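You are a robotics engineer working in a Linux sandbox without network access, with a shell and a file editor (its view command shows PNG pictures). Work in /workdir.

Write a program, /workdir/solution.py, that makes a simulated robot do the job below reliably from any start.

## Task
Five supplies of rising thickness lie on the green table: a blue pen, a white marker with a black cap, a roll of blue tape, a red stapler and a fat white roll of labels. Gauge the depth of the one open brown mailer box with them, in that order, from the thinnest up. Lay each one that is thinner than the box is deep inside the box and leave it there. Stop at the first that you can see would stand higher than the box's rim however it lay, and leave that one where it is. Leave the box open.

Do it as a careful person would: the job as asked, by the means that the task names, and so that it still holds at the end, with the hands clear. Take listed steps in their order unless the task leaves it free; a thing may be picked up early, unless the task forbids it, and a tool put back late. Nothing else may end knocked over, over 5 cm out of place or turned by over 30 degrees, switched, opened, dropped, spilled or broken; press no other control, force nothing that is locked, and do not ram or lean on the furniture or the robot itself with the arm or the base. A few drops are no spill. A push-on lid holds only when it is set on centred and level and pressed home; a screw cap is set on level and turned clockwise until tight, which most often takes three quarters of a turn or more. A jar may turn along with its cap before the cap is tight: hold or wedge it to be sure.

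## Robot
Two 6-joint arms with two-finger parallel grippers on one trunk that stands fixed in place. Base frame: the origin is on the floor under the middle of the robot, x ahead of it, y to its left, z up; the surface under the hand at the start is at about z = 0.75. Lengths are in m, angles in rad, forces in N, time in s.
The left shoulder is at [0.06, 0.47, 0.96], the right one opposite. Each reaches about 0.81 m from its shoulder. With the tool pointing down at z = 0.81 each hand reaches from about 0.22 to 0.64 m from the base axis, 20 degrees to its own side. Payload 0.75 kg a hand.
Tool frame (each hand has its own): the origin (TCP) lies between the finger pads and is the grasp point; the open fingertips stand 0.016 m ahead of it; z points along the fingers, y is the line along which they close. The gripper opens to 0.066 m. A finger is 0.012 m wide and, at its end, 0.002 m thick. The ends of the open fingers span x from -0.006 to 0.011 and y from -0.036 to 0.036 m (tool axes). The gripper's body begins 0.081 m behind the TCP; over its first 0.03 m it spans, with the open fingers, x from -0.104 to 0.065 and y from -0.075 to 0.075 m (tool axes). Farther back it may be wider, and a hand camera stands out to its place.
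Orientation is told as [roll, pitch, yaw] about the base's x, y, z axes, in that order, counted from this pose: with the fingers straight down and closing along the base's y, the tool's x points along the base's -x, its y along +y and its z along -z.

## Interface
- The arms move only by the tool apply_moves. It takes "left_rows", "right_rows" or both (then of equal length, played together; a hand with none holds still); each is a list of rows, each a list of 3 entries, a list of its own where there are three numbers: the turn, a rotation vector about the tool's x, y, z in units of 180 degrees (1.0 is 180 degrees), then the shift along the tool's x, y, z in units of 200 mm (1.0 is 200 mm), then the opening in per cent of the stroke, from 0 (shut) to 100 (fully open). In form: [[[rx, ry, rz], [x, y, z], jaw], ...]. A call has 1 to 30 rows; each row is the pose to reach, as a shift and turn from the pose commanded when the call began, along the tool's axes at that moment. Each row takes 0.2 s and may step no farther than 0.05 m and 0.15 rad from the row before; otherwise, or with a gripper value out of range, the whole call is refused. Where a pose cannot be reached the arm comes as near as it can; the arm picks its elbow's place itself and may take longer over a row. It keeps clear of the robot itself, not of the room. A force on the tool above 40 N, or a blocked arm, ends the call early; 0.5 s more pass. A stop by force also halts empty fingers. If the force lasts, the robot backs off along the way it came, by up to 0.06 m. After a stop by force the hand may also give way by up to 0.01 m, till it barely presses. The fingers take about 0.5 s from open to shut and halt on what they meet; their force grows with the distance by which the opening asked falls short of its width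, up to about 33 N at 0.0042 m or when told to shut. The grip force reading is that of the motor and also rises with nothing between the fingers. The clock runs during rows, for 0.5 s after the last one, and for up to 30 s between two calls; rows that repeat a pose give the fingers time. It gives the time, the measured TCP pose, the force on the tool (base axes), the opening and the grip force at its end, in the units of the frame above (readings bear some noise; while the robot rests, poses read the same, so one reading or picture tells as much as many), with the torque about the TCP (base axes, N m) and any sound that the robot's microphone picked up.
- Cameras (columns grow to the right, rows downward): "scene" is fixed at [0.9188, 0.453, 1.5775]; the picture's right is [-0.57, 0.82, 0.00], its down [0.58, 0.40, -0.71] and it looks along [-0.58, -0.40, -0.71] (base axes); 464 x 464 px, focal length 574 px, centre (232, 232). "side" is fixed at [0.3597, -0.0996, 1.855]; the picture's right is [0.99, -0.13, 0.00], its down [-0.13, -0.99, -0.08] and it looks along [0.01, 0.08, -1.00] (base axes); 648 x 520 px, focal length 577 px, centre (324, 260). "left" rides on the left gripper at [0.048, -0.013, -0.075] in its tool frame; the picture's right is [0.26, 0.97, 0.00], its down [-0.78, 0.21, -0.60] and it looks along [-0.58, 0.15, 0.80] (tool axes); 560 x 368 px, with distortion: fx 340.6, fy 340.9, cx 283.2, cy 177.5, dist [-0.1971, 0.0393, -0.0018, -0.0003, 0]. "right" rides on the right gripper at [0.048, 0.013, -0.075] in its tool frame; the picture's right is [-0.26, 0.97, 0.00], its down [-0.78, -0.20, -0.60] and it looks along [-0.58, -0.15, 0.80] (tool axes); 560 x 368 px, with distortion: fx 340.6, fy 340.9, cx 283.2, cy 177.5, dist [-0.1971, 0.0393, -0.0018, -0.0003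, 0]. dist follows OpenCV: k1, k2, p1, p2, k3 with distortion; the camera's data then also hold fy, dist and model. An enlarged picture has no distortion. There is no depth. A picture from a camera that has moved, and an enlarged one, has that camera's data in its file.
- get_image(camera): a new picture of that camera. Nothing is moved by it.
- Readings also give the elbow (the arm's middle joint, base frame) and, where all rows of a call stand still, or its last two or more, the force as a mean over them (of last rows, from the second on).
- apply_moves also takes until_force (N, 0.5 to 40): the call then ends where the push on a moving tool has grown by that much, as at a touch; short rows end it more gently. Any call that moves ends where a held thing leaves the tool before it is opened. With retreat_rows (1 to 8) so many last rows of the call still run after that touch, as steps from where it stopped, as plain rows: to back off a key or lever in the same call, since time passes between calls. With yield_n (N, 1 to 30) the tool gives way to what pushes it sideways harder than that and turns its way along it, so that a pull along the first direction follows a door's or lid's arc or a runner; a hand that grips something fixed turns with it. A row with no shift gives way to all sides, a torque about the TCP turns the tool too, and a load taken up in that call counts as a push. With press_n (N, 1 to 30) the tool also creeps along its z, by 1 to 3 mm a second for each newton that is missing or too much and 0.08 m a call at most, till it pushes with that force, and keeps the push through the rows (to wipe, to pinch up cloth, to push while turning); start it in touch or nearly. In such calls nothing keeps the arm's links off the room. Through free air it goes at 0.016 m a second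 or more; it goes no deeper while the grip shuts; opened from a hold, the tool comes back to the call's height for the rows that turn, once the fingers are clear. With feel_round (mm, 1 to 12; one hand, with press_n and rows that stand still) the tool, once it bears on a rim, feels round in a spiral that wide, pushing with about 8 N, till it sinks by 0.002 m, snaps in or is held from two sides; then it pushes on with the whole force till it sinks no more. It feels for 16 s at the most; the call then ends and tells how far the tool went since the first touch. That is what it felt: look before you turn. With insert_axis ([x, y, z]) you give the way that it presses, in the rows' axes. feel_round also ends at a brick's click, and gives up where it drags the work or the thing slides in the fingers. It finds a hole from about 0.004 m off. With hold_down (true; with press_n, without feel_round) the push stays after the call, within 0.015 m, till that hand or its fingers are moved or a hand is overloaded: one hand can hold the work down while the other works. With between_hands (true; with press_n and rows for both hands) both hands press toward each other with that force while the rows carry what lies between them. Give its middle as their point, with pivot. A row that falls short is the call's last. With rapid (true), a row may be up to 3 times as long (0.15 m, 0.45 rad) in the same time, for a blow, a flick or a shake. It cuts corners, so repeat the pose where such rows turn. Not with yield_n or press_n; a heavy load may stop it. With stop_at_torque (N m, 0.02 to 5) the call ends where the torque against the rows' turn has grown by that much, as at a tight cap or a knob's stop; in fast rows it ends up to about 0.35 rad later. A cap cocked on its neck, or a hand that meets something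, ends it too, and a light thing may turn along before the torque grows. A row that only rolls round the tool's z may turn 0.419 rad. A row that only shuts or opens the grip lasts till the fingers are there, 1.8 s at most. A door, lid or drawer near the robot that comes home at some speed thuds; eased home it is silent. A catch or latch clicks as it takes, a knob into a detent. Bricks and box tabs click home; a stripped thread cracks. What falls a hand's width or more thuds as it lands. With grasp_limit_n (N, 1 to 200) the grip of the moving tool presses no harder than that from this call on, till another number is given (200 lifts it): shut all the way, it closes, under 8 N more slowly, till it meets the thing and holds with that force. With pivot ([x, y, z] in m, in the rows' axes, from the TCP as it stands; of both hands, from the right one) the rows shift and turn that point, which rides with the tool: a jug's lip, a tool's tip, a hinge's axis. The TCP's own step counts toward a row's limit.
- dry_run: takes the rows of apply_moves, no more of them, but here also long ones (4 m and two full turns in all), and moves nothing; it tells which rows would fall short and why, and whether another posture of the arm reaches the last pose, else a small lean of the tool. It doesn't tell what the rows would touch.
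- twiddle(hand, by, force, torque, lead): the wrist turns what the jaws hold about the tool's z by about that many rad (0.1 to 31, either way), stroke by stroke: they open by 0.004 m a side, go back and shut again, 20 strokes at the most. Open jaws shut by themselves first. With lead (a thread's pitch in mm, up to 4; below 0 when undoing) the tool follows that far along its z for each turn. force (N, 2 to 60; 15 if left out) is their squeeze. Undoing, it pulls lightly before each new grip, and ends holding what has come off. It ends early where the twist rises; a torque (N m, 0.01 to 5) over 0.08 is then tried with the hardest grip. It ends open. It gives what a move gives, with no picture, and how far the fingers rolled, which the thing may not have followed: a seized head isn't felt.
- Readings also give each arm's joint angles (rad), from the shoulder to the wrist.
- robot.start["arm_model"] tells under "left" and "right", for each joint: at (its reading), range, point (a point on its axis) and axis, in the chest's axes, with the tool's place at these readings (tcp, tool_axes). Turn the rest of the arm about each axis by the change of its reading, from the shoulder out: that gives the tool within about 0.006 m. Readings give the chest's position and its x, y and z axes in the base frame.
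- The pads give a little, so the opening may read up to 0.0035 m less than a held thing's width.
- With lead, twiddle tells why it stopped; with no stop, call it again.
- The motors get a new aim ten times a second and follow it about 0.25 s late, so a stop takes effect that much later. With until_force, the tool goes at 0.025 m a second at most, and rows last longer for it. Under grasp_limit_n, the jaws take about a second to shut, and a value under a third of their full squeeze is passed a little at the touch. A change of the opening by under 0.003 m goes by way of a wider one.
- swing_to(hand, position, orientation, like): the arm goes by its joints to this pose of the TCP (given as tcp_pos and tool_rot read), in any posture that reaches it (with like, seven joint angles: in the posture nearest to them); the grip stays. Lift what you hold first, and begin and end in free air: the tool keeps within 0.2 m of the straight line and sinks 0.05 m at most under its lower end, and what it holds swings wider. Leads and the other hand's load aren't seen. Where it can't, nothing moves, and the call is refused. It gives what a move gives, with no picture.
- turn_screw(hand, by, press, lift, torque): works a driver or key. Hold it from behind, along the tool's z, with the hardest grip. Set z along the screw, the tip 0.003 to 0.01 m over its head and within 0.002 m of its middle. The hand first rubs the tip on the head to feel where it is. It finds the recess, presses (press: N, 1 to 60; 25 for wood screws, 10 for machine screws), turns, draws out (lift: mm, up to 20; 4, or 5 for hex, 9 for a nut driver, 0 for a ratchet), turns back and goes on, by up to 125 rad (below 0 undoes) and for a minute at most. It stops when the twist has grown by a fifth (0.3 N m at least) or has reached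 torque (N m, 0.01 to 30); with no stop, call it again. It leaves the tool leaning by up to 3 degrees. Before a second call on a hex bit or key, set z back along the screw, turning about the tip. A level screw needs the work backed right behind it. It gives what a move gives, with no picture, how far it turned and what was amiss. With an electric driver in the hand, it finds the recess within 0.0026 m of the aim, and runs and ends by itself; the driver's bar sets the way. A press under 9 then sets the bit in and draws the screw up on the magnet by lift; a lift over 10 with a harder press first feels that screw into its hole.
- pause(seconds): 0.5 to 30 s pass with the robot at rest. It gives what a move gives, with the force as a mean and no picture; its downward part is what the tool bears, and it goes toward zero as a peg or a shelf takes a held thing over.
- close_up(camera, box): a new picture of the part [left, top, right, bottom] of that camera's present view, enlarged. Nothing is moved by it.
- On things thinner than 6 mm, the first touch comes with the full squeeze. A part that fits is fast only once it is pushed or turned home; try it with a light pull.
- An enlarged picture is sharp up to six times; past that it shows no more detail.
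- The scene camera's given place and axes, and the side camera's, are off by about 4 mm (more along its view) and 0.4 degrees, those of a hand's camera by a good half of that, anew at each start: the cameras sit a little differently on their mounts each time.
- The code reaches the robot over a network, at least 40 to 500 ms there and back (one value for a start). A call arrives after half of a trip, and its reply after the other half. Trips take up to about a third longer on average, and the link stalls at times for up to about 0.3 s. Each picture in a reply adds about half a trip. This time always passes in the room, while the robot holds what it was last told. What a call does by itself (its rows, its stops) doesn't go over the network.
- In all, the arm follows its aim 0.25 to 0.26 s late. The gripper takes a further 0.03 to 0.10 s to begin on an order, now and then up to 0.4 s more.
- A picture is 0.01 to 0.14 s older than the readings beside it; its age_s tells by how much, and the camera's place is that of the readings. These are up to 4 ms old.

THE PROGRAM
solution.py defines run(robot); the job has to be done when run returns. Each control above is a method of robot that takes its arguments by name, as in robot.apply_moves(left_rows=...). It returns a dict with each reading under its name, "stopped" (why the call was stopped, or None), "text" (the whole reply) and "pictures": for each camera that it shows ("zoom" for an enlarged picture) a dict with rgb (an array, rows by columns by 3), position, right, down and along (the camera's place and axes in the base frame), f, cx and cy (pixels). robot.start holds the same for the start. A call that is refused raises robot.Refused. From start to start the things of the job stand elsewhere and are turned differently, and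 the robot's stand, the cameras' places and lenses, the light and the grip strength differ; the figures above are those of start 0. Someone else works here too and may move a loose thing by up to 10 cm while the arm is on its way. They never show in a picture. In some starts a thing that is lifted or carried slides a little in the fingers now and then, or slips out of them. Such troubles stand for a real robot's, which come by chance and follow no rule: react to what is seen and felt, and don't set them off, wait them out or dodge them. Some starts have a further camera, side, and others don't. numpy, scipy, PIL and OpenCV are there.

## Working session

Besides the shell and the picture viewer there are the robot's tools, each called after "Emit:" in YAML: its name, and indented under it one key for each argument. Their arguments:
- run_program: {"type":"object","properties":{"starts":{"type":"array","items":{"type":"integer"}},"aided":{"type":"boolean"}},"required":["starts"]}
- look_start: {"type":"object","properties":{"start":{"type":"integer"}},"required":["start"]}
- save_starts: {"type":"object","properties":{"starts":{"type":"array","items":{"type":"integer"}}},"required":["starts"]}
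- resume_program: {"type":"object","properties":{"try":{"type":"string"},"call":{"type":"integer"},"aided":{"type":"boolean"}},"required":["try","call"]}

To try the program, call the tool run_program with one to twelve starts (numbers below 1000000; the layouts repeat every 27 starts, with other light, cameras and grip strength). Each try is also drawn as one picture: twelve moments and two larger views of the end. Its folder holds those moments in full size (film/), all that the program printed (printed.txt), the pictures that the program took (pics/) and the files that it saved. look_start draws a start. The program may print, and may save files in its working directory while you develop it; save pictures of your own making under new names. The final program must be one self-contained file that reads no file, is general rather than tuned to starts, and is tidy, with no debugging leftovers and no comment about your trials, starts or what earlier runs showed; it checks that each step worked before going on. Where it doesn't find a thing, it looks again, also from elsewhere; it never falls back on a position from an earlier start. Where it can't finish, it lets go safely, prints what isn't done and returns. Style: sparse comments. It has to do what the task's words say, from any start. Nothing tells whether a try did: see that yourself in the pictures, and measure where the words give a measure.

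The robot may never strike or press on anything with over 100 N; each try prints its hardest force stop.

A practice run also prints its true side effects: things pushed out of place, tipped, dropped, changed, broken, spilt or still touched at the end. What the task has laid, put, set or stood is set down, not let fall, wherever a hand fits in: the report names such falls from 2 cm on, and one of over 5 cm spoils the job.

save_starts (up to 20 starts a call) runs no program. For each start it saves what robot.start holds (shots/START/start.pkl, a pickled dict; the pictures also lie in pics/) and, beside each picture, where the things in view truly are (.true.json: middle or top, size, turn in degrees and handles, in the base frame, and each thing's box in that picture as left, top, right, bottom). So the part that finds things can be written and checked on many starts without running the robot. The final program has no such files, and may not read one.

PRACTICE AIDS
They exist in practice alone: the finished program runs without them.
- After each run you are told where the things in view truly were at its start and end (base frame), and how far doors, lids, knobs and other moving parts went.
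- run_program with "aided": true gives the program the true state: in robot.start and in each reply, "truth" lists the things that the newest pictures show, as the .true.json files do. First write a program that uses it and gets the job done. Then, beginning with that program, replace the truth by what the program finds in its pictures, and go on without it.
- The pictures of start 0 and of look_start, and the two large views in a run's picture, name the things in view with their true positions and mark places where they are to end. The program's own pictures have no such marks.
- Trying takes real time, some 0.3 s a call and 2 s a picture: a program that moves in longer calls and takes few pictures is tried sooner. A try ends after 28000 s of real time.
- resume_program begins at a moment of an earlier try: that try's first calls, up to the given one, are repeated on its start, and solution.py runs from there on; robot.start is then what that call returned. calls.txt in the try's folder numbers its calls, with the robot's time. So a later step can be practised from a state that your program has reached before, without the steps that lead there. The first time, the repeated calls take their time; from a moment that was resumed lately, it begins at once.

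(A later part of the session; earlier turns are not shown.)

Emit:
run_program:
  starts: [40,41,42,43,45,46,48,49]
  aided: true

```text
start 40: the program ran to its end; ended at 299 s after 146 calls; force stops 0; side effects: none; picture: runs/026_start40/film.png
truly, at the start (base frame, m): pen middle [0.34, 0.0, 0.755], turned -96.0 degrees; mailer box top [0.55, -0.018, 0.753], turned -85.0 degrees; marker pen middle [0.244, -0.05, 0.759], turned -117.0 degrees; masking tape middle [0.366, 0.359, 0.762], turned -55.0 degrees; stapler middle [0.257, -0.278, 0.766], turned 161.0 degrees; stapler arm middle [0.256, -0.278, 0.791], turned to -0.0 degrees (shut 0.0, open 9.0); mailer box middle [0.551, -0.018, 0.792], turned -85.0 degrees; dust flap middle [0.709, 0.165, 0.981], turned to 0.0 degrees (shut 0.0, open 60.0); label roll middle [0.271, -0.45, 0.803], turned -90.0 degrees; mailer box lid middle [0.756, 0.002, 0.97], turned to 112.2 degrees (shut 0.0, open 112.0)
truly, at the end (base frame, m): pen middle [0.592, -0.114, 0.758], turned -146.0 degrees; mailer box top [0.55, -0.018, 0.753], turned -85.0 degrees; marker pen middle [0.608, 0.024, 0.762], turned -46.0 degrees; masking tape middle [0.484, 0.051, 0.765], turned -144.0 degrees; stapler middle [0.528, -0.077, 0.769], turned 45.0 degrees; label roll middle [0.271, -0.45, 0.803], turned -90.0 degrees
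truly, parts that move: stapler arm turns from 0 (shut) to 9 (open) degrees: -0 at the start, -0 to -0 on the way, -0 at the end; dust flap turns from 0 (shut) to 60 (open) degrees: 0 at the start, 0 to 0.1 on the way, 0.1 at the end; mailer box lid turns from 0 (shut) to 112 (open) degrees: 112.2 at the start, 112.2 to 112.4 on the way, 112.4 at the end; dust flap turns from 0 (shut) to 60 (open) degrees: 0 at the start, 0 to 0.2 on the way, 0.2 at the end; dust flap turns from 0 (shut) to 60 (open) degrees: 0 at the start, 0 to 0.2 on the way, 0.2 at the end; front flap turns from 0 (shut) to 90 (open) degrees: 0 at the start, 0 to 0 on the way, 0 at the end
The box is 80 mm deep: it takes the pen, marker, tape, stapler.
Done.

start 41: the program ran to its end; ended at 446 s after 237 calls; force stops 0; side effects: none; picture: runs/026_start41/film.png
truly, at the start (base frame, m): pen middle [0.325, 0.082, 0.755], turned 130.0 degrees; mailer box top [0.623, 0.059, 0.753], turned 163.0 degrees; marker pen middle [0.279, -0.075, 0.759], turned -31.0 degrees; masking tape middle [0.289, 0.373, 0.762], turned 21.0 degrees; stapler middle [0.374, -0.289, 0.766], turned 167.0 degrees; dust flap middle [0.412, -0.06, 0.981], turned to 0.0 degrees (shut 0.0, open 60.0); stapler arm middle [0.373, -0.289, 0.791], turned to -0.0 degrees (shut 0.0, open 9.0); mailer box lid middle [0.562, -0.139, 0.97], turned to 112.2 degrees (shut 0.0, open 112.0); front flap middle [0.543, -0.204, 1.148], turned to 90.0 degrees (shut 0.0, open 90.0); label roll middle [0.32, -0.399, 0.803], turned -90.0 degrees; mailer box middle [0.623, 0.058, 0.792], turned 163.0 degrees; bagged grey top middle [0.579, -0.341, 0.783], turned -91.0 degrees
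truly, at the end (base frame, m): pen middle [0.578, 0.181, 0.759], turned 175.0 degrees; marker pen middle [0.574, -0.001, 0.762], turned -37.0 degrees; masking tape middle [0.697, 0.117, 0.765], turned -76.0 degrees; stapler middle [0.589, 0.079, 0.769], turned 137.0 degrees; label roll middle [0.32, -0.399, 0.803], turned -90.0 degrees; dust flap middle [0.412, -0.06, 0.981], turned to 0.0 degrees (shut 0.0, open 60.0)
truly, parts that move: dust flap turns from 0 (shut) to 60 (open) degrees: 0 at the start, 0 to 0 on the way, 0 at the end; stapler arm turns from 0 (shut) to 9 (open) degrees: -0 at the start, -0 to -0 on the way, -0 at the end; mailer box lid turns from 0 (shut) to 112 (open) degrees: 112.2 at the start, 112.2 to 112.2 on the way, 112.2 at the end; front flap turns from 0 (shut) to 90 (open) degrees: 90 at the start, 0 to 90 on the way, 0 at the end; dust flap turns from 0 (shut) to 60 (open) degrees: 0 at the start, 0 to 0 on the way, 0 at the end; dust flap turns from 0 (shut) to 60 (open) degrees: 0 at the start, 0 to 0 on the way, 0 at the end; front flap turns from 0 (shut) to 90 (open) degrees: 0 at the start, 0 to 0 on the way, 0 at the end; front flap turns from 0 (shut) to 90 (open) degrees: 90 at the start, 90 to 90 on the way, 90 at the end
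The box is 80 mm deep: it takes the pen, marker, tape, stapler.
Done.

start 42: the program ran to its end; ended at 295 s after 146 calls; force stops 0; side effects: none; picture: runs/026_start42/film.png
truly, at the start (base frame, m): pen middle [0.308, 0.038, 0.755], turned 130.0 degrees; mailer box top [0.54, -0.078, 0.753], turned -90.0 degrees; marker pen middle [0.3, -0.155, 0.759], turned 179.0 degrees; masking tape middle [0.454, 0.336, 0.762], turned 74.0 degrees; stapler middle [0.422, -0.341, 0.766], turned 147.0 degrees; stapler arm middle [0.421, -0.34, 0.791], turned to -0.0 degrees (shut 0.0, open 9.0); mailer box middle [0.541, -0.078, 0.792], turned -90.0 degrees; dust flap middle [0.717, -0.244, 0.981], turned to 0.0 degrees (shut 0.0, open 60.0); label roll middle [0.325, -0.5, 0.803], turned -90.0 degrees; mailer box lid middle [0.747, -0.076, 0.97], turned to 112.2 degrees (shut 0.0, open 112.0); dust flap middle [0.714, 0.091, 0.981], turned to 0.0 degrees (shut 0.0, open 60.0)
truly, at the end (base frame, m): pen middle [0.482, -0.027, 0.758], turned -125.0 degrees; mailer box top [0.54, -0.078, 0.753], turned -90.0 degrees; marker pen middle [0.502, -0.161, 0.762], turned 138.0 degrees; masking tape middle [0.482, -0.001, 0.773], turned -118.0 degrees; stapler middle [0.593, -0.069, 0.769], turned 59.0 degrees; label roll middle [0.325, -0.5, 0.803], turned -90.0 degrees
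truly, parts that move: stapler arm turns from 0 (shut) to 9 (open) degrees: -0 at the start, -0 to -0 on the way, -0 at the end; dust flap turns from 0 (shut) to 60 (open) degrees: 0 at the start, 0 to 0.2 on the way, 0.2 at the end; mailer box lid turns from 0 (shut) to 112 (open) degrees: 112.2 at the start, 112.2 to 113.1 on the way, 113.1 at the end; dust flap turns from 0 (shut) to 60 (open) degrees: 0 at the start, 0 to 0.2 on the way, 0.2 at the end; dust flap turns from 0 (shut) to 60 (open) degrees: 0 at the start, 0 to 0.2 on the way, 0.2 at the end; front flap turns from 0 (shut) to 90 (open) degrees: 90 at the start, 90 to 90 on the way, 90 at the end; front flap turns from 0 (shut) to 90 (open) degrees: 0 at the start, 0 to 0 on the way, 0 at the end; front flap turns from 0 (shut) to 90 (open) degrees: 0 at the start, 0 to 90 on the way, 0 at the end
The box is 80 mm deep: it takes the pen, marker, tape, stapler.
Done.

start 43: the program ran to its end; ended at 348 s after 175 calls; force stops 0; side effects: none; picture: runs/026_start43/film.png
truly, at the start (base frame, m): pen middle [0.292, 0.249, 0.755], turned 20.0 degrees; mailer box top [0.563, 0.021, 0.753], turned 176.0 degrees; marker pen middle [0.279, -0.043, 0.759], turned 20.0 degrees; masking tape middle [0.359, 0.369, 0.762], turned -80.0 degrees; stapler middle [0.374, -0.246, 0.766], turned -95.0 degrees; dust flap middle [0.385, -0.143, 0.981], turned to 0.0 degrees (shut 0.0, open 60.0); mailer box lid middle [0.549, -0.186, 0.97], turned to 112.2 degrees (shut 0.0, open 112.0); stapler arm middle [0.374, -0.247, 0.791], turned to -0.0 degrees (shut 0.0, open 9.0); front flap middle [0.545, -0.254, 1.148], turned to 90.0 degrees (shut 0.0, open 90.0); mailer box middle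 [0.563, 0.02, 0.792], turned 176.0 degrees; label roll middle [0.271, -0.35, 0.803], turned -90.0 degrees; dust flap middle [0.718, -0.165, 0.981], turned to 0.0 degrees (shut 0.0, open 60.0); bagged grey top middle [0.579, -0.341, 0.783], turned -91.0 degrees; bagged light blue top middle [0.579, -0.372, 0.798], turned -88.0 degrees; bagged black top middle [0.607, -0.334, 0.764], turned -92.0 degrees
truly, at the end (base frame, m): pen middle [0.476, -0.016, 0.757], turned 117.0 degrees; mailer box top [0.563, 0.021, 0.753], turned 176.0 degrees; marker pen middle [0.588, -0.063, 0.761], turned -160.0 degrees; masking tape middle [0.635, 0.075, 0.765], turned 172.0 degrees; stapler middle [0.515, 0.056, 0.769], turned 126.0 degrees; label roll middle [0.271, -0.35, 0.803], turned -90.0 degrees; dust flap middle [0.384, -0.144, 0.981], turned to 0.1 degrees (shut 0.0, open 60.0)
truly, parts that move: dust flap turns from 0 (shut) to 60 (open) degrees: 0 at the start, 0 to 0.1 on the way, 0.1 at the end; mailer box lid turns from 0 (shut) to 112 (open) degrees: 112.2 at the start, 112.2 to 112.7 on the way, 112.7 at the end; stapler arm turns from 0 (shut) to 9 (open) degrees: -0 at the start, -0 to -0 on the way, -0 at the end; front flap turns from 0 (shut) to 90 (open) degrees: 90 at the start, 0 to 90 on the way, 90 at the end; dust flap turns from 0 (shut) to 60 (open) degrees: 0 at the start, 0 to 0.1 on the way, 0.1 at the end; dust flap turns from 0 (shut) to 60 (open) degrees: 0 at the start, 0 to 0.1 on the way, 0.1 at the end; front flap turns from 0 (shut) to 90 (open) degrees: 90 at the start, 90 to 90 on the way, 90 at the end; front flap turns from 0 (shut) to 90 (open) degrees: 0 at the start, 0 to 0 on the way, 0 at the end
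The box is 80 mm deep: it takes the pen, marker, tape, stapler.
Done.

start 45: the program ran to its end; ended at 409 s after 189 calls; force stops 0; side effects: none; picture: runs/026_start45/film.png
truly, at the start (base frame, m): pen middle [0.332, 0.007, 0.755], turned -72.0 degrees; mailer box top [0.714, -0.131, 0.753], turned 5.0 degrees; marker pen middle [0.338, -0.217, 0.759], turned 130.0 degrees; masking tape middle [0.369, 0.293, 0.762], turned 74.0 degrees; stapler middle [0.413, -0.337, 0.766], turned 160.0 degrees; dust flap middle [0.533, 0.03, 0.981], turned to 0.0 degrees (shut 0.0, open 60.0); stapler arm middle [0.412, -0.337, 0.791], turned to -0.0 degrees (shut 0.0, open 9.0); mailer box lid middle [0.697, 0.076, 0.97], turned to 112.2 degrees (shut 0.0, open 112.0); label roll middle [0.351, -0.55, 0.803], turned -90.0 degrees; front flap middle [0.691, 0.143, 1.148], turned to 90.0 degrees (shut 0.0, open 90.0); mailer box middle [0.714, -0.13, 0.792], turned 5.0 degrees
truly, at the end (base frame, m): pen middle [0.647, -0.135, 0.758], turned -180.0 degrees; mailer box top [0.714, -0.131, 0.753], turned 5.0 degrees; marker pen middle [0.664, -0.223, 0.762], turned 179.0 degrees; masking tape middle [0.666, -0.06, 0.765], turned 55.0 degrees; stapler middle [0.666, -0.173, 0.769], turned 177.0 degrees
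truly, parts that move: dust flap turns from 0 (shut) to 60 (open) degrees: 0 at the start, 0 to 0.1 on the way, 0.1 at the end; stapler arm turns from 0 (shut) to 9 (open) degrees: -0 at the start, -0 to 0.8 on the way, -0 at the end; mailer box lid turns from 0 (shut) to 112 (open) degrees: 112.2 at the start, 112.2 to 112.4 on the way, 112.4 at the end; front flap turns from 0 (shut) to 90 (open) degrees: 90 at the start, 0 to 90 on the way, 90 at the end; dust flap turns from 0 (shut) to 60 (open) degrees: 0 at the start, 0 to 0.1 on the way, 0.1 at the end; dust flap turns from 0 (shut) to 60 (open) degrees: 0 at the start, 0 to 0.1 on the way, 0.1 at the end; front flap turns from 0 (shut) to 90 (open) degrees: 90 at the start, 90 to 90 on the way, 90 at the end; front flap turns from 0 (shut) to 90 (open) degrees: 0 at the start, 0 to 0 on the way, 0 at the end
The box is 81 mm deep: it takes the pen, marker, tape, stapler.
Trying again: the tape is not where it was seen.
Done.

start 46: the program ran to its end; ended at 403 s after 187 calls; force stops 0; side effects: none; picture: runs/026_start46/film.png
truly, at the start (base frame, m): pen middle [0.39, 0.127, 0.755], turned -61.0 degrees; mailer box top [0.629, -0.006, 0.753], turned 2.0 degrees; marker pen middle [0.302, -0.119, 0.759], turned 22.0 degrees; masking tape middle [0.334, 0.329, 0.762], turned -111.0 degrees; stapler middle [0.293, -0.24, 0.766], turned 45.0 degrees; dust flap middle [0.454, 0.162, 0.981], turned to 0.0 degrees (shut 0.0, open 60.0); stapler arm middle [0.294, -0.239, 0.791], turned to -0.0 degrees (shut 0.0, open 9.0); front flap middle [0.617, 0.269, 1.148], turned to 90.0 degrees (shut 0.0, open 90.0); mailer box lid middle [0.62, 0.201, 0.97], turned to 112.2 degrees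 (shut 0.0, open 112.0); label roll middle [0.266, -0.45, 0.803], turned -90.0 degrees
truly, at the end (base frame, m): pen middle [0.563, -0.003, 0.759], turned 23.0 degrees; mailer box top [0.629, -0.006, 0.753], turned 2.0 degrees; marker pen middle [0.665, -0.098, 0.761], turned -134.0 degrees; masking tape middle [0.579, 0.055, 0.771], turned 115.0 degrees; stapler middle [0.573, -0.057, 0.769], turned -155.0 degrees; label roll middle [0.266, -0.45, 0.803], turned -90.0 degrees; dust flap middle [0.454, 0.162, 0.981], turned to 0.1 degrees (shut 0.0, open 60.0)
truly, parts that move: dust flap turns from 0 (shut) to 60 (open) degrees: 0 at the start, 0 to 0.1 on the way, 0.1 at the end; stapler arm turns from 0 (shut) to 9 (open) degrees: -0 at the start, -0 to -0 on the way, -0 at the end; front flap turns from 0 (shut) to 90 (open) degrees: 90 at the start, 0 to 90 on the way, 90 at the end; mailer box lid turns from 0 (shut) to 112 (open) degrees: 112.2 at the start, 112.2 to 112.3 on the way, 112.3 at the end; dust flap turns from 0 (shut) to 60 (open) degrees: 0 at the start, 0 to 0.1 on the way, 0.1 at the end; dust flap turns from 0 (shut) to 60 (open) degrees: 0 at the start, 0 to 0.1 on the way, 0.1 at the end; front flap turns from 0 (shut) to 90 (open) degrees: 0 at the start, 0 to 0 on the way, 0 at the end; front flap turns from 0 (shut) to 90 (open) degrees: 90 at the start, 90 to 90 on the way, 90 at the end
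The box is 80 mm deep: it takes the pen, marker, tape, stapler.
Trying again: the pen met something before it was down.
Done.

start 48: the program ran to its end; ended at 378 s after 146 calls; force stops 0; side effects: none; picture: runs/026_start48/film.png
truly, at the start (base frame, m): pen middle [0.265, 0.219, 0.755], turned 157.0 degrees; mailer box top [0.587, 0.08, 0.753], turned -169.0 degrees; marker pen middle [0.278, 0.052, 0.759], turned 20.0 degrees; masking tape middle [0.329, 0.371, 0.762], turned 131.0 degrees; stapler middle [0.266, -0.095, 0.766], turned 72.0 degrees; dust flap middle [0.458, -0.125, 0.981], turned to 0.0 degrees (shut 0.0, open 60.0); stapler arm middle [0.266, -0.094, 0.791], turned to -0.0 degrees (shut 0.0, open 9.0); mailer box lid middle [0.628, -0.123, 0.97], turned to 112.2 degrees (shut 0.0, open 112.0); front flap middle [0.641, -0.19, 1.148], turned to 90.0 degrees (shut 0.0, open 90.0); mailer box middle [0.587, 0.079, 0.792], turned -169.0 degrees; label roll middle [0.32, -0.355, 0.803], turned -90.0 degrees; dust flap middle [0.786, -0.059, 0.981], turned to 0.0 degrees (shut 0.0, open 60.0)
truly, at the end (base frame, m): pen middle [0.503, 0.123, 0.757], turned 46.0 degrees; mailer box top [0.587, 0.08, 0.753], turned -169.0 degrees; marker pen middle [0.537, 0.017, 0.762], turned 138.0 degrees; masking tape middle [0.653, 0.144, 0.765], turned -12.0 degrees; stapler middle [0.594, 0.043, 0.769], turned 135.0 degrees; label roll middle [0.32, -0.355, 0.803], turned -90.0 degrees; dust flap middle [0.458, -0.126, 0.981], turned to 0.4 degrees (shut 0.0, open 60.0)
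truly, parts that move: dust flap turns from 0 (shut) to 60 (open) degrees: 0 at the start, 0 to 0 on the way, 0 at the end; stapler arm turns from 0 (shut) to 9 (open) degrees: -0 at the start, -0 to 0.3 on the way, -0 at the end; mailer box lid turns from 0 (shut) to 112 (open) degrees: 112.2 at the start, 112.2 to 112.5 on the way, 112.5 at the end; front flap turns from 0 (shut) to 90 (open) degrees: 90 at the start, 0 to 90 on the way, 0 at the end; dust flap turns from 0 (shut) to 60 (open) degrees: 0 at the start, 0 to 0 on the way, 0 at the end; dust flap turns from 0 (shut) to 60 (open) degrees: 0 at the start, 0 to 0.4 on the way, 0.4 at the end; front flap turns from 0 (shut) to 90 (open) degrees: 0 at the start, 0 to 0 on the way, 0 at the end; front flap turns from 0 (shut) to 90 (open) degrees: 90 at the start, 90 to 90 on the way, 90 at the end
The box is 81 mm deep: it takes the pen, marker, tape, stapler.
Done.

start 49: the program ran to its end; ended at 418 s after 175 calls; force stops 0; side effects: none; picture: runs/026_start49/film.png
truly, at the start (base frame, m): pen middle [0.329, 0.015, 0.755], turned 36.0 degrees; mailer box top [0.641, -0.011, 0.753], turned -172.0 degrees; marker pen middle [0.301, -0.107, 0.759], turned 157.0 degrees; masking tape middle [0.266, 0.374, 0.762], turned 17.0 degrees; stapler middle [0.258, -0.254, 0.766], turned -140.0 degrees; dust flap middle [0.499, -0.208, 0.981], turned to 0.0 degrees (shut 0.0, open 60.0); stapler arm middle [0.257, -0.255, 0.791], turned to -0.0 degrees (shut 0.0, open 9.0); mailer box lid middle [0.669, -0.217, 0.97], turned to 112.2 degrees (shut 0.0, open 112.0); label roll middle [0.252, -0.45, 0.803], turned -90.0 degrees; mailer box middle [0.641, -0.012, 0.792], turned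 -172.0 degrees; bagged navy top middle [0.617, 0.427, 0.782], turned -88.0 degrees; bagged grey top middle [0.579, -0.441, 0.783], turned -91.0 degrees
truly, at the end (base frame, m): pen middle [0.647, 0.057, 0.759], turned 128.0 degrees; mailer box top [0.641, -0.011, 0.753], turned -172.0 degrees; marker pen middle [0.626, -0.074, 0.761], turned -144.0 degrees; masking tape middle [0.552, 0.041, 0.765], turned 80.0 degrees; stapler middle [0.575, -0.034, 0.769], turned 27.0 degrees; label roll middle [0.252, -0.45, 0.803], turned -90.0 degrees; dust flap middle [0.499, -0.208, 0.981], turned to 0.1 degrees (shut 0.0, open 60.0)
truly, parts that move: dust flap turns from 0 (shut) to 60 (open) degrees: 0 at the start, 0 to 0.1 on the way, 0.1 at the end; stapler arm turns from 0 (shut) to 9 (open) degrees: -0 at the start, -0 to 1.1 on the way, -0 at the end; mailer box lid turns from 0 (shut) to 112 (open) degrees: 112.2 at the start, 112.2 to 112.2 on the way, 112.2 at the end; dust flap turns from 0 (shut) to 60 (open) degrees: 0 at the start, 0 to 0 on the way, 0 at the end; dust flap turns from 0 (shut) to 60 (open) degrees: 0 at the start, 0 to 0.1 on the way, 0.1 at the end; front flap turns from 0 (shut) to 90 (open) degrees: 0 at the start, 0 to 0 on the way, 0 at the end; mailer box lid turns from 0 (shut) to 112 (open) degrees: 112.2 at the start, 112.2 to 112.2 on the way, 112.2 at the end; mailer box lid turns from 0 (shut) to 112 (open) degrees: -0 at the start, -0 to -0 on the way, -0 at the end
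The box is 81 mm deep: it takes the pen, marker, tape, stapler.
Trying again: the pen is not where it was seen.
Trying again: the pen slipped out of the fingers.
Done.
```

```bash
cd /workdir; ls; wc -l src/*.py; cat mk.sh
```

```text
a_things.py
an1.py
an2.py
brief.sh
cal1.pkl
cal1.py
cal2.py
dev.py
e1.py
e2.py
e3.py
ed.py
feas.py
feas2.py
lib.py
low.sh
m1.py
m2.py
m3.py
m4.py
mk.sh
mont.py
ov.py
ov2.py
ov3.py
ov4.py
ov5.py
p1.py
p2.py
p3.py
pics
runs
shots
show.sh
solution.py
solution_014.py
solution_017.py
src
src_014
src_017
src_023
src_old
start0
t_box.py
t_dry.py
t_err.py
t_flip.py
t_fol.py
t_force.py
t_fric.py
t_gap.py
t_hard.py
t_hover.py
t_job.py
t_lift.py
t_line.py
t_mono.py
t_plan.py
t_rel.py
t_route.py
t_sil.py
t_slips.py
t_swing.py
t_things.py
t_tmp.py
tab.py
tab2.py
v
v_box.py
v_false.py
v_fol.py
v_hard.py
v_pics.py
v_pole.py
v_st.py
v_things.py
   141 src/a_kin.py
   327 src/b_world.py
   297 src/c_plan.py
   451 src/d_see.py
   241 src/e_arm.py
   318 src/f_job.py
    54 src/x_debug.py
    31 src/x_dry.py
    52 src/x_exp3.py
    36 src/x_fric.py
    73 src/x_job.py
    20 src/x_short.py
    17 src/x_truth.py
  2058 total
cat src/a_kin.py src/b_world.py src/c_plan.py src/d_see.py src/e_arm.py src/f_job.py > all.tmp
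if [ "$1" = final ]; then grep -v -E '^\s*DEBUG\(' all.tmp > solution.py; else cat all.tmp src/x_debug.py > solution.py; fi
rm all.tmp; python -c "import solution"
```

```bash
cd /workdir; cat src/f_job.py
```

```text
# ---------------------------------------------------------------- the job

ATTEMPTS, LOOKS, RECKLESS = 12, 40, 20
GRIPPED = {"pen": (0.006, 0.014), "marker": (0.012, 0.021), "tape": (0.012, 0.024), "stapler": (0.027, 0.043)}
SEARCH = World.CELLS[20:120:6, 40:281:6]


def state_of(pose):
    p, R = pose
    return np.array([p[0], p[1], math.atan2(R[1, 0], R[0, 0]), p[2]])


class Job:
    def __init__(self, robot):
        self.robot, self.rng, self.world = robot, np.random.default_rng(0), World()
        self.arms = {hand: Arm(robot, self.world, hand, self.rng) for hand in SIDE}
        self.planner = Planner(self.world, self.rng)
        self.gains = {camera: white_balance(p["rgb"]) for camera, p in robot.start["pictures"].items()}
        self.fixed = [camera for camera in TRUST if camera in self.gains]
        self.depth = self.box_score = None
        self.misses, self.hints, self.looks = [], [], LOOKS
        self.carry = self.site = self.trying = None
        self.laid = set()

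    def view(self, camera, reply=None):
        reply = reply or self.robot.get_image(camera=camera)
        return View(camera, reply["pictures"][camera], self.world.reading, self.gains[camera])

    def find_box(self, views, keep=False):
        """Tells whether the box has moved; with keep, an estimate that still fits stays as it is."""
        old = self.world.box
        fit = locate_box(views, self.rng, old)
        if old and fit[2] < 0.7 * self.box_score:
            fit = max(fit, locate_box(views, self.rng), key=lambda found: found[2])
        box, depth, score = fit
        moved = not old or norm(np.vstack(box.parts()) - np.vstack(old.parts())).max() > 0.025
        DEBUG("box", np.round(box.state[:2], 3), np.degrees(box.state[2:]).round(1), round(depth, 4), round(score, 2), moved, CHECK("box", box.state))
        if keep and (not moved or score < 0.6 * self.box_score):
            return False
        self.world.box, self.depth = box, self.depth or depth
        if not keep:
            self.box_score = score
        return moved

    def missed(self, name, x):
        """How often the hand has not found the thing there."""
        return sum(norm(x[:2] - at[:2]) < 0.025 for other, at in self.misses if other == name)

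    def belief(self, name, x):
        """What earlier looks say for or against the thing lying there."""
        value = -0.1 * self.missed(name, x) ** 2
        if name in self.world.things:
            value += 0.2 * math.exp(-(norm(x[:2] - self.world.things[name][0][:2]) / 0.04) ** 2)
        return value

    def spot(self, views, names):
        """Looks for these things, the unmistakable ones first; returns those that were seen."""
        seen = set()
        for name in ("tape", "stapler", "labels", "marker", "pen"):
            if name in names:
                x, evidence = identify(name, views, self.rng, self.world.box, lambda x: self.belief(name, x))
                DEBUG("  spot", name, x if x is None else np.round(x, 3), round(evidence, 2), CHECK(name, x))
                if evidence > (0.45 if name in SPAN else 0.2):
                    self.world.things[name] = flat_pose(*x[:3], FLOOR if self.world.box.inset(x[:3]) > 0 else TABLE)
                    seen.add(name)
                elif x is not None:
                    self.hints.append(x[:2])
            if name in seen or name not in names:
                for view in views:
                    view.cover(outline(name, state_of(self.world.things[name])))
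        return seen

    def withdraw(self):
        """Parks the arms, one that stands behind the lid last."""
        for arm in sorted(self.arms.values(), key=lambda arm: arm.way_back is not None):
            arm.park()

    def survey(self, wanted):
        """Finds the box and the things with the arms out of the way."""
        self.withdraw()
        views = [self.view(camera) for camera in self.fixed]
        self.find_box(views)
        unseen = 1 - np.max([view.sees(SEARCH + 0.01 * UP, self.world.box) for view in views], 0)
        self.hints = []
        seen = self.spot(views, ORDER)
        map_table(self.world, views)
        self.search({name for name in ORDER if name not in seen and (name in wanted or name not in self.world.things)},
                    unseen)

    def search(self, missing, unseen):
        """Looks with the hand cameras: first where there was a hint, then where the fixed cameras are blind."""
        interest = (0.3 + unseen) * (self.world.lookup(self.world.clutter, SEARCH) > 0) * ramp(SEARCH[..., 0], 1, 0.3)
        self.hints += [self.world.things[name][0][:2] for name in missing & set(self.world.things)]
        fresh = 1
        for look in range(min(self.looks, 20)):
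            if missing <= ({"labels"} if look > 3 else set()):
                break
            self.looks -= 1
            while self.hints:
                interest += 20 * np.exp(-(norm(SEARCH[..., :2] - self.hints.pop()) / 0.05) ** 2) * fresh
            target = SEARCH.reshape(-1, 3)[ndimage.gaussian_filter(interest, 2, mode="constant").argmax()]
            hand, p, R = self.planner.lookout(target)
            DEBUG("  search", missing, target, hand)
            self.arms[OTHER[hand]].park()
            self.arms[hand].jaw = STROKE
            self.arms[hand].go(p, R)
            view = self.view(hand)
            near = norm(SEARCH - target)
            fresh = fresh * (near > 0.08)
            interest *= 1 - np.maximum(view.sees(SEARCH, self.world.box) * (near < 0.2), near < 0.08) * 0.9
            missing -= self.spot([view], missing)
        if missing - {"labels"}:
            raise Missing("not found: " + ", ".join(sorted(missing - {"labels"})))

    def follow(self, name, arm, reach):
        """Corrects the thing's pose by the hand camera; tells whether it is there."""
        expected = state_of(self.world.things[name])
        x, score, share = track(name, self.view(arm.hand), expected, reach, self.rng, self.world.box)
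        DEBUG("  follow", name, np.round((x - expected) * (1000, 1000, 57.3, 1000), 1), round(score, 2), round(share, 2), CHECK(name, x))
        if score < np.clip(0.3 * share, 0.08, 0.18):
            return False
        self.world.things[name] = flat_pose(*x[:3], expected[3])
        return True

    def in_box(self, name):
        inset = self.world.box.inset(placed(thing_spheres(name), self.world.things[name]))
        return inset.min() > -0.025 and (name in self.laid or inset.mean() > -0.006)

    def effort(self, name):
        return self.planner.pick_cost(name, self.carry[None], self.world.things[name])[0]

    def approach(self, name, arm, height):
        """Hovers over the thing, aiming anew until the hand camera finds it there; returns the pose to grip it in."""
        carry, things = self.carry, self.world.things
        seen_at, bearable = things[name][0], self.effort(name) + 3
        p, R = pick_pose(name, carry, things[name])
        for _ in range(3):
            self.trying, heading = (p, R), things[name][1][:, 0]
            arm.go(arm.above(p, R, height), R)
            if not self.follow(name, arm, 0.035) and not self.missed(name, seen_at):
                self.misses.append((name, seen_at))
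                raise Change(f"the {name} is not where it was seen")
            if things[name][1][:, 0] @ heading < 0:
                turn_round(carry)
            p, R = pick_pose(name, carry, things[name])
            if norm(p - self.trying[0]) < 0.022:
                return p, R
            if self.effort(name) > bearable:
                break
        raise Trouble(f"the {name} cannot be gripped as planned")

    def pick(self, name):
        carry, seen_at = self.carry, self.world.things[name][0]
        arm, depth = self.arms[hand_of(carry)], SIZE[name][2] - tip_height(name, carry)
        if self.effort(name) > RECKLESS:
            raise Trouble(f"the {name} cannot be reached without a knock")
        self.arms[OTHER[arm.hand]].park()
        self.laid.discard(name)
        arm.jaw = OPEN[name]
        p, R = self.approach(name, arm, depth + 0.025)
        arm.line(arm.above(p, R, depth + 0.02), R)
        short = arm.lower(p, R, 0.009 if name == "pen" else 0.002)
        if short < 0.012:
            arm.grip(0)
        DEBUG("  width", arm.width, "short", round(short * 1000, 1))
        low, high = GRIPPED[name]
        if not low < arm.width < high:
            self.misses.append((name, seen_at))
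            raise Trouble(f"the fingers did not get the {name}")
        meant = invert(grip_pose(name, carry))
        held, off, _, score = in_hand(name, self.view(arm.hand), arm.pose, meant, self.rng, False)
        if score > 0.2 and abs(off) > 0.02:
            raise Trouble(f"the {name} was gripped at the wrong place")
        carry[RELAY], arm.load = 0, (name, held if score > 0.2 else meant)
        self.misses = []
        arm.rise(0.035)

    def committed(self, arm):
        """Whether the hand is over the box with a load that it can only take down from there."""
        return arm.laden(arm.q) and self.world.box.inset(arm.pose[0]) > 0

    def check_hold(self, name, arm):
        if arm.width < GRIPPED[name][0] - 0.002:
            arm.load = None
            raise Change(f"the {name} slipped out of the fingers")

    def bring(self, arm, p, R, boxed):
        """Brings a held thing over its place; where that is tight, the other hand keeps the lid from falling flat."""
        helper, hover = self.arms[OTHER[arm.hand]], arm.above(p, R, 0.1)
        tight = arm.space().lid_gap(inverse(arm.hand, p, R)[0]) < 0.042
        if helper.way_back and not boxed:
            self.withdraw()
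        elif boxed and tight and not helper.way_back and self.world.box.state[3] < OPEN_LID + 0.3:
            arm.go(hover, R, 0.04)
            stand = self.planner.backstop(helper.hand)
            if stand:
                with suppress(Trouble):
                    helper.prop(*stand)
        arm.go(hover, R)

    def lay(self, name, arm, insist=False):
        self.check_hold(name, arm)
        (p, R), pose, rest, _ = laying(name, self.carry, self.site)
        self.trying, boxed = (p, R), rest[0][2] > TABLE
        DEBUG("  lay at", np.round(state_of(rest), 3), "sink", round(float(laying(name, self.carry, self.site)[3]), 3))
        if not (boxed and self.committed(arm)):
            self.bring(arm, p, R, boxed)
        self.check_hold(name, arm)
        if not insist and self.find_box([self.view(camera) for camera in self.fixed], keep=True):
            raise Change("the box has moved")
        swing = swing_of(name, self.view(arm.hand), arm.pose, arm.load[1], self.rng)
        DEBUG("  swing", round(swing, 2), 0, "planned slope", round(self.carry[SLOPE], 2), CHECK(name, state_of(rest)))
        if abs(swing) > SWUNG and not insist:
            arm.unswing(p, R, swing, rest[0][2])
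        else:
            arm.go(arm.above(p, R, 0.03), R)
        # The box is light: fingers that bear on its floor as they open would drag it along.
        short = arm.lower(p + 0.004 * UP, R, 0, 0.004) if boxed else arm.lower(p, R, 0.004)
        self.check_hold(name, arm)
        balls = thing_spheres(name)
        on_others = (self.world.loose_distance(placed(balls, pose), (name,)) - balls[:, 3]).min() < 0.012
        if short > (0.035 if not boxed else 0.022 if on_others else 0.015) and not insist:
            raise Trouble(f"the {name} met something before it was down")
        DEBUG("  before release", arm.width, self.robot.get_image(camera=arm.hand) and CHECK(name, state_of(rest)))
        arm.load, self.world.things[name] = None, rest
        if boxed:
            self.laid.add(name)
        else:
            self.planner.relays[name] += 1
        arm.grip(WIDTH[name] + LET_GO)
        arm.rise(SIZE[name][2] - tip_height(name, self.carry) + 0.012)
        return self.follow(name, arm, 0.035) and self.in_box(name)

    def holder(self):
        return next((arm for arm in self.arms.values() if arm.load), None)

    def recover(self):
        """Opens empty fingers and lifts a low hand clear."""
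        for arm in self.arms.values():
            with suppress(Trouble):
                if arm.load:
                    self.check_hold(arm.load[0], arm)
            with suppress(Trouble):
                if not arm.load and arm.jaw == 0:
                    arm.grip(min(arm.width + 0.03, STROKE))
                if arm.pose[0][2] < RIM and not self.committed(arm):
                    arm.rise(min(RIM + 0.015 - arm.pose[0][2], 0.06))

    def stow(self, names):
        """Brings the first of these things into the box; tells whether it is seen lying there."""
        name, setbacks, regrips = names[0], 0, 0
        for _ in range(ATTEMPTS):
            try:
                arm, self.trying = self.holder(), None
                if arm:
                    setbacks += 1
                    committed = self.committed(arm)
                    self.carry, self.site = (self.planner.replan(names, self.carry, committed)
                                             if setbacks % 3 or committed
                                             else self.planner.onto_table(name, held=self.carry)[0])
                else:
                    self.survey([name])
                    inside = self.in_box(name)
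                    if inside and (name in self.laid or regrips == 2):
                        return True
                    carry, self.site = self.planner.plan(names)
                    self.carry, regrips = carry.copy(), regrips + inside
                    # What has fallen into the box is laid anew, if the hand can get at it there.
                    if inside and self.effort(name) > RECKLESS / 2:
                        return True
                    self.pick(name)
                if self.lay(name, self.holder()):
                    return True
            except Trouble as trouble:
                if isinstance(trouble, Missing) and not self.looks:
                    break
                print(f"Trying again: {trouble}.")
                if self.trying and not isinstance(trouble, (Change, Halt)):
                    self.planner.failures.append(self.trying)
                self.recover()
        return False

    def work(self):
        """Returns what is not done."""
        self.find_box([self.view(camera, self.robot.start) for camera in self.gains])
        fitting = list(takewhile(lambda name: min(SIZE[name]) < self.depth and name in SPAN, ORDER))
        print(f"The box is {self.depth * 1000:.0f} mm deep: it takes the {', '.join(fitting)}.")
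        for k in range(len(fitting)):
            DEBUG("=====", fitting[k])
            if not self.stow(fitting[k:]):
                return fitting[k:]
        self.survey([])
        return [name for name in fitting if not self.in_box(name)]

    def finish(self):
        """Sets down what is still held and takes the hands away."""
        for _ in range(4):
            try:
                arm = self.holder()
                if arm:
                    self.carry, self.site = self.planner.onto_table(arm.load[0], held=self.carry)[0]
                    self.lay(arm.load[0], arm, insist=True)
                return self.withdraw()
            except Trouble:
                self.recover()


def run(robot):
    job = Job(robot)
    try:
        left_out = job.work()
        print("Not done: not in the box: " + ", ".join(left_out) if left_out else "Done.")
    except Trouble as trouble:
        print(f"Not done: {trouble}.")
    finally:
        job.finish()
```

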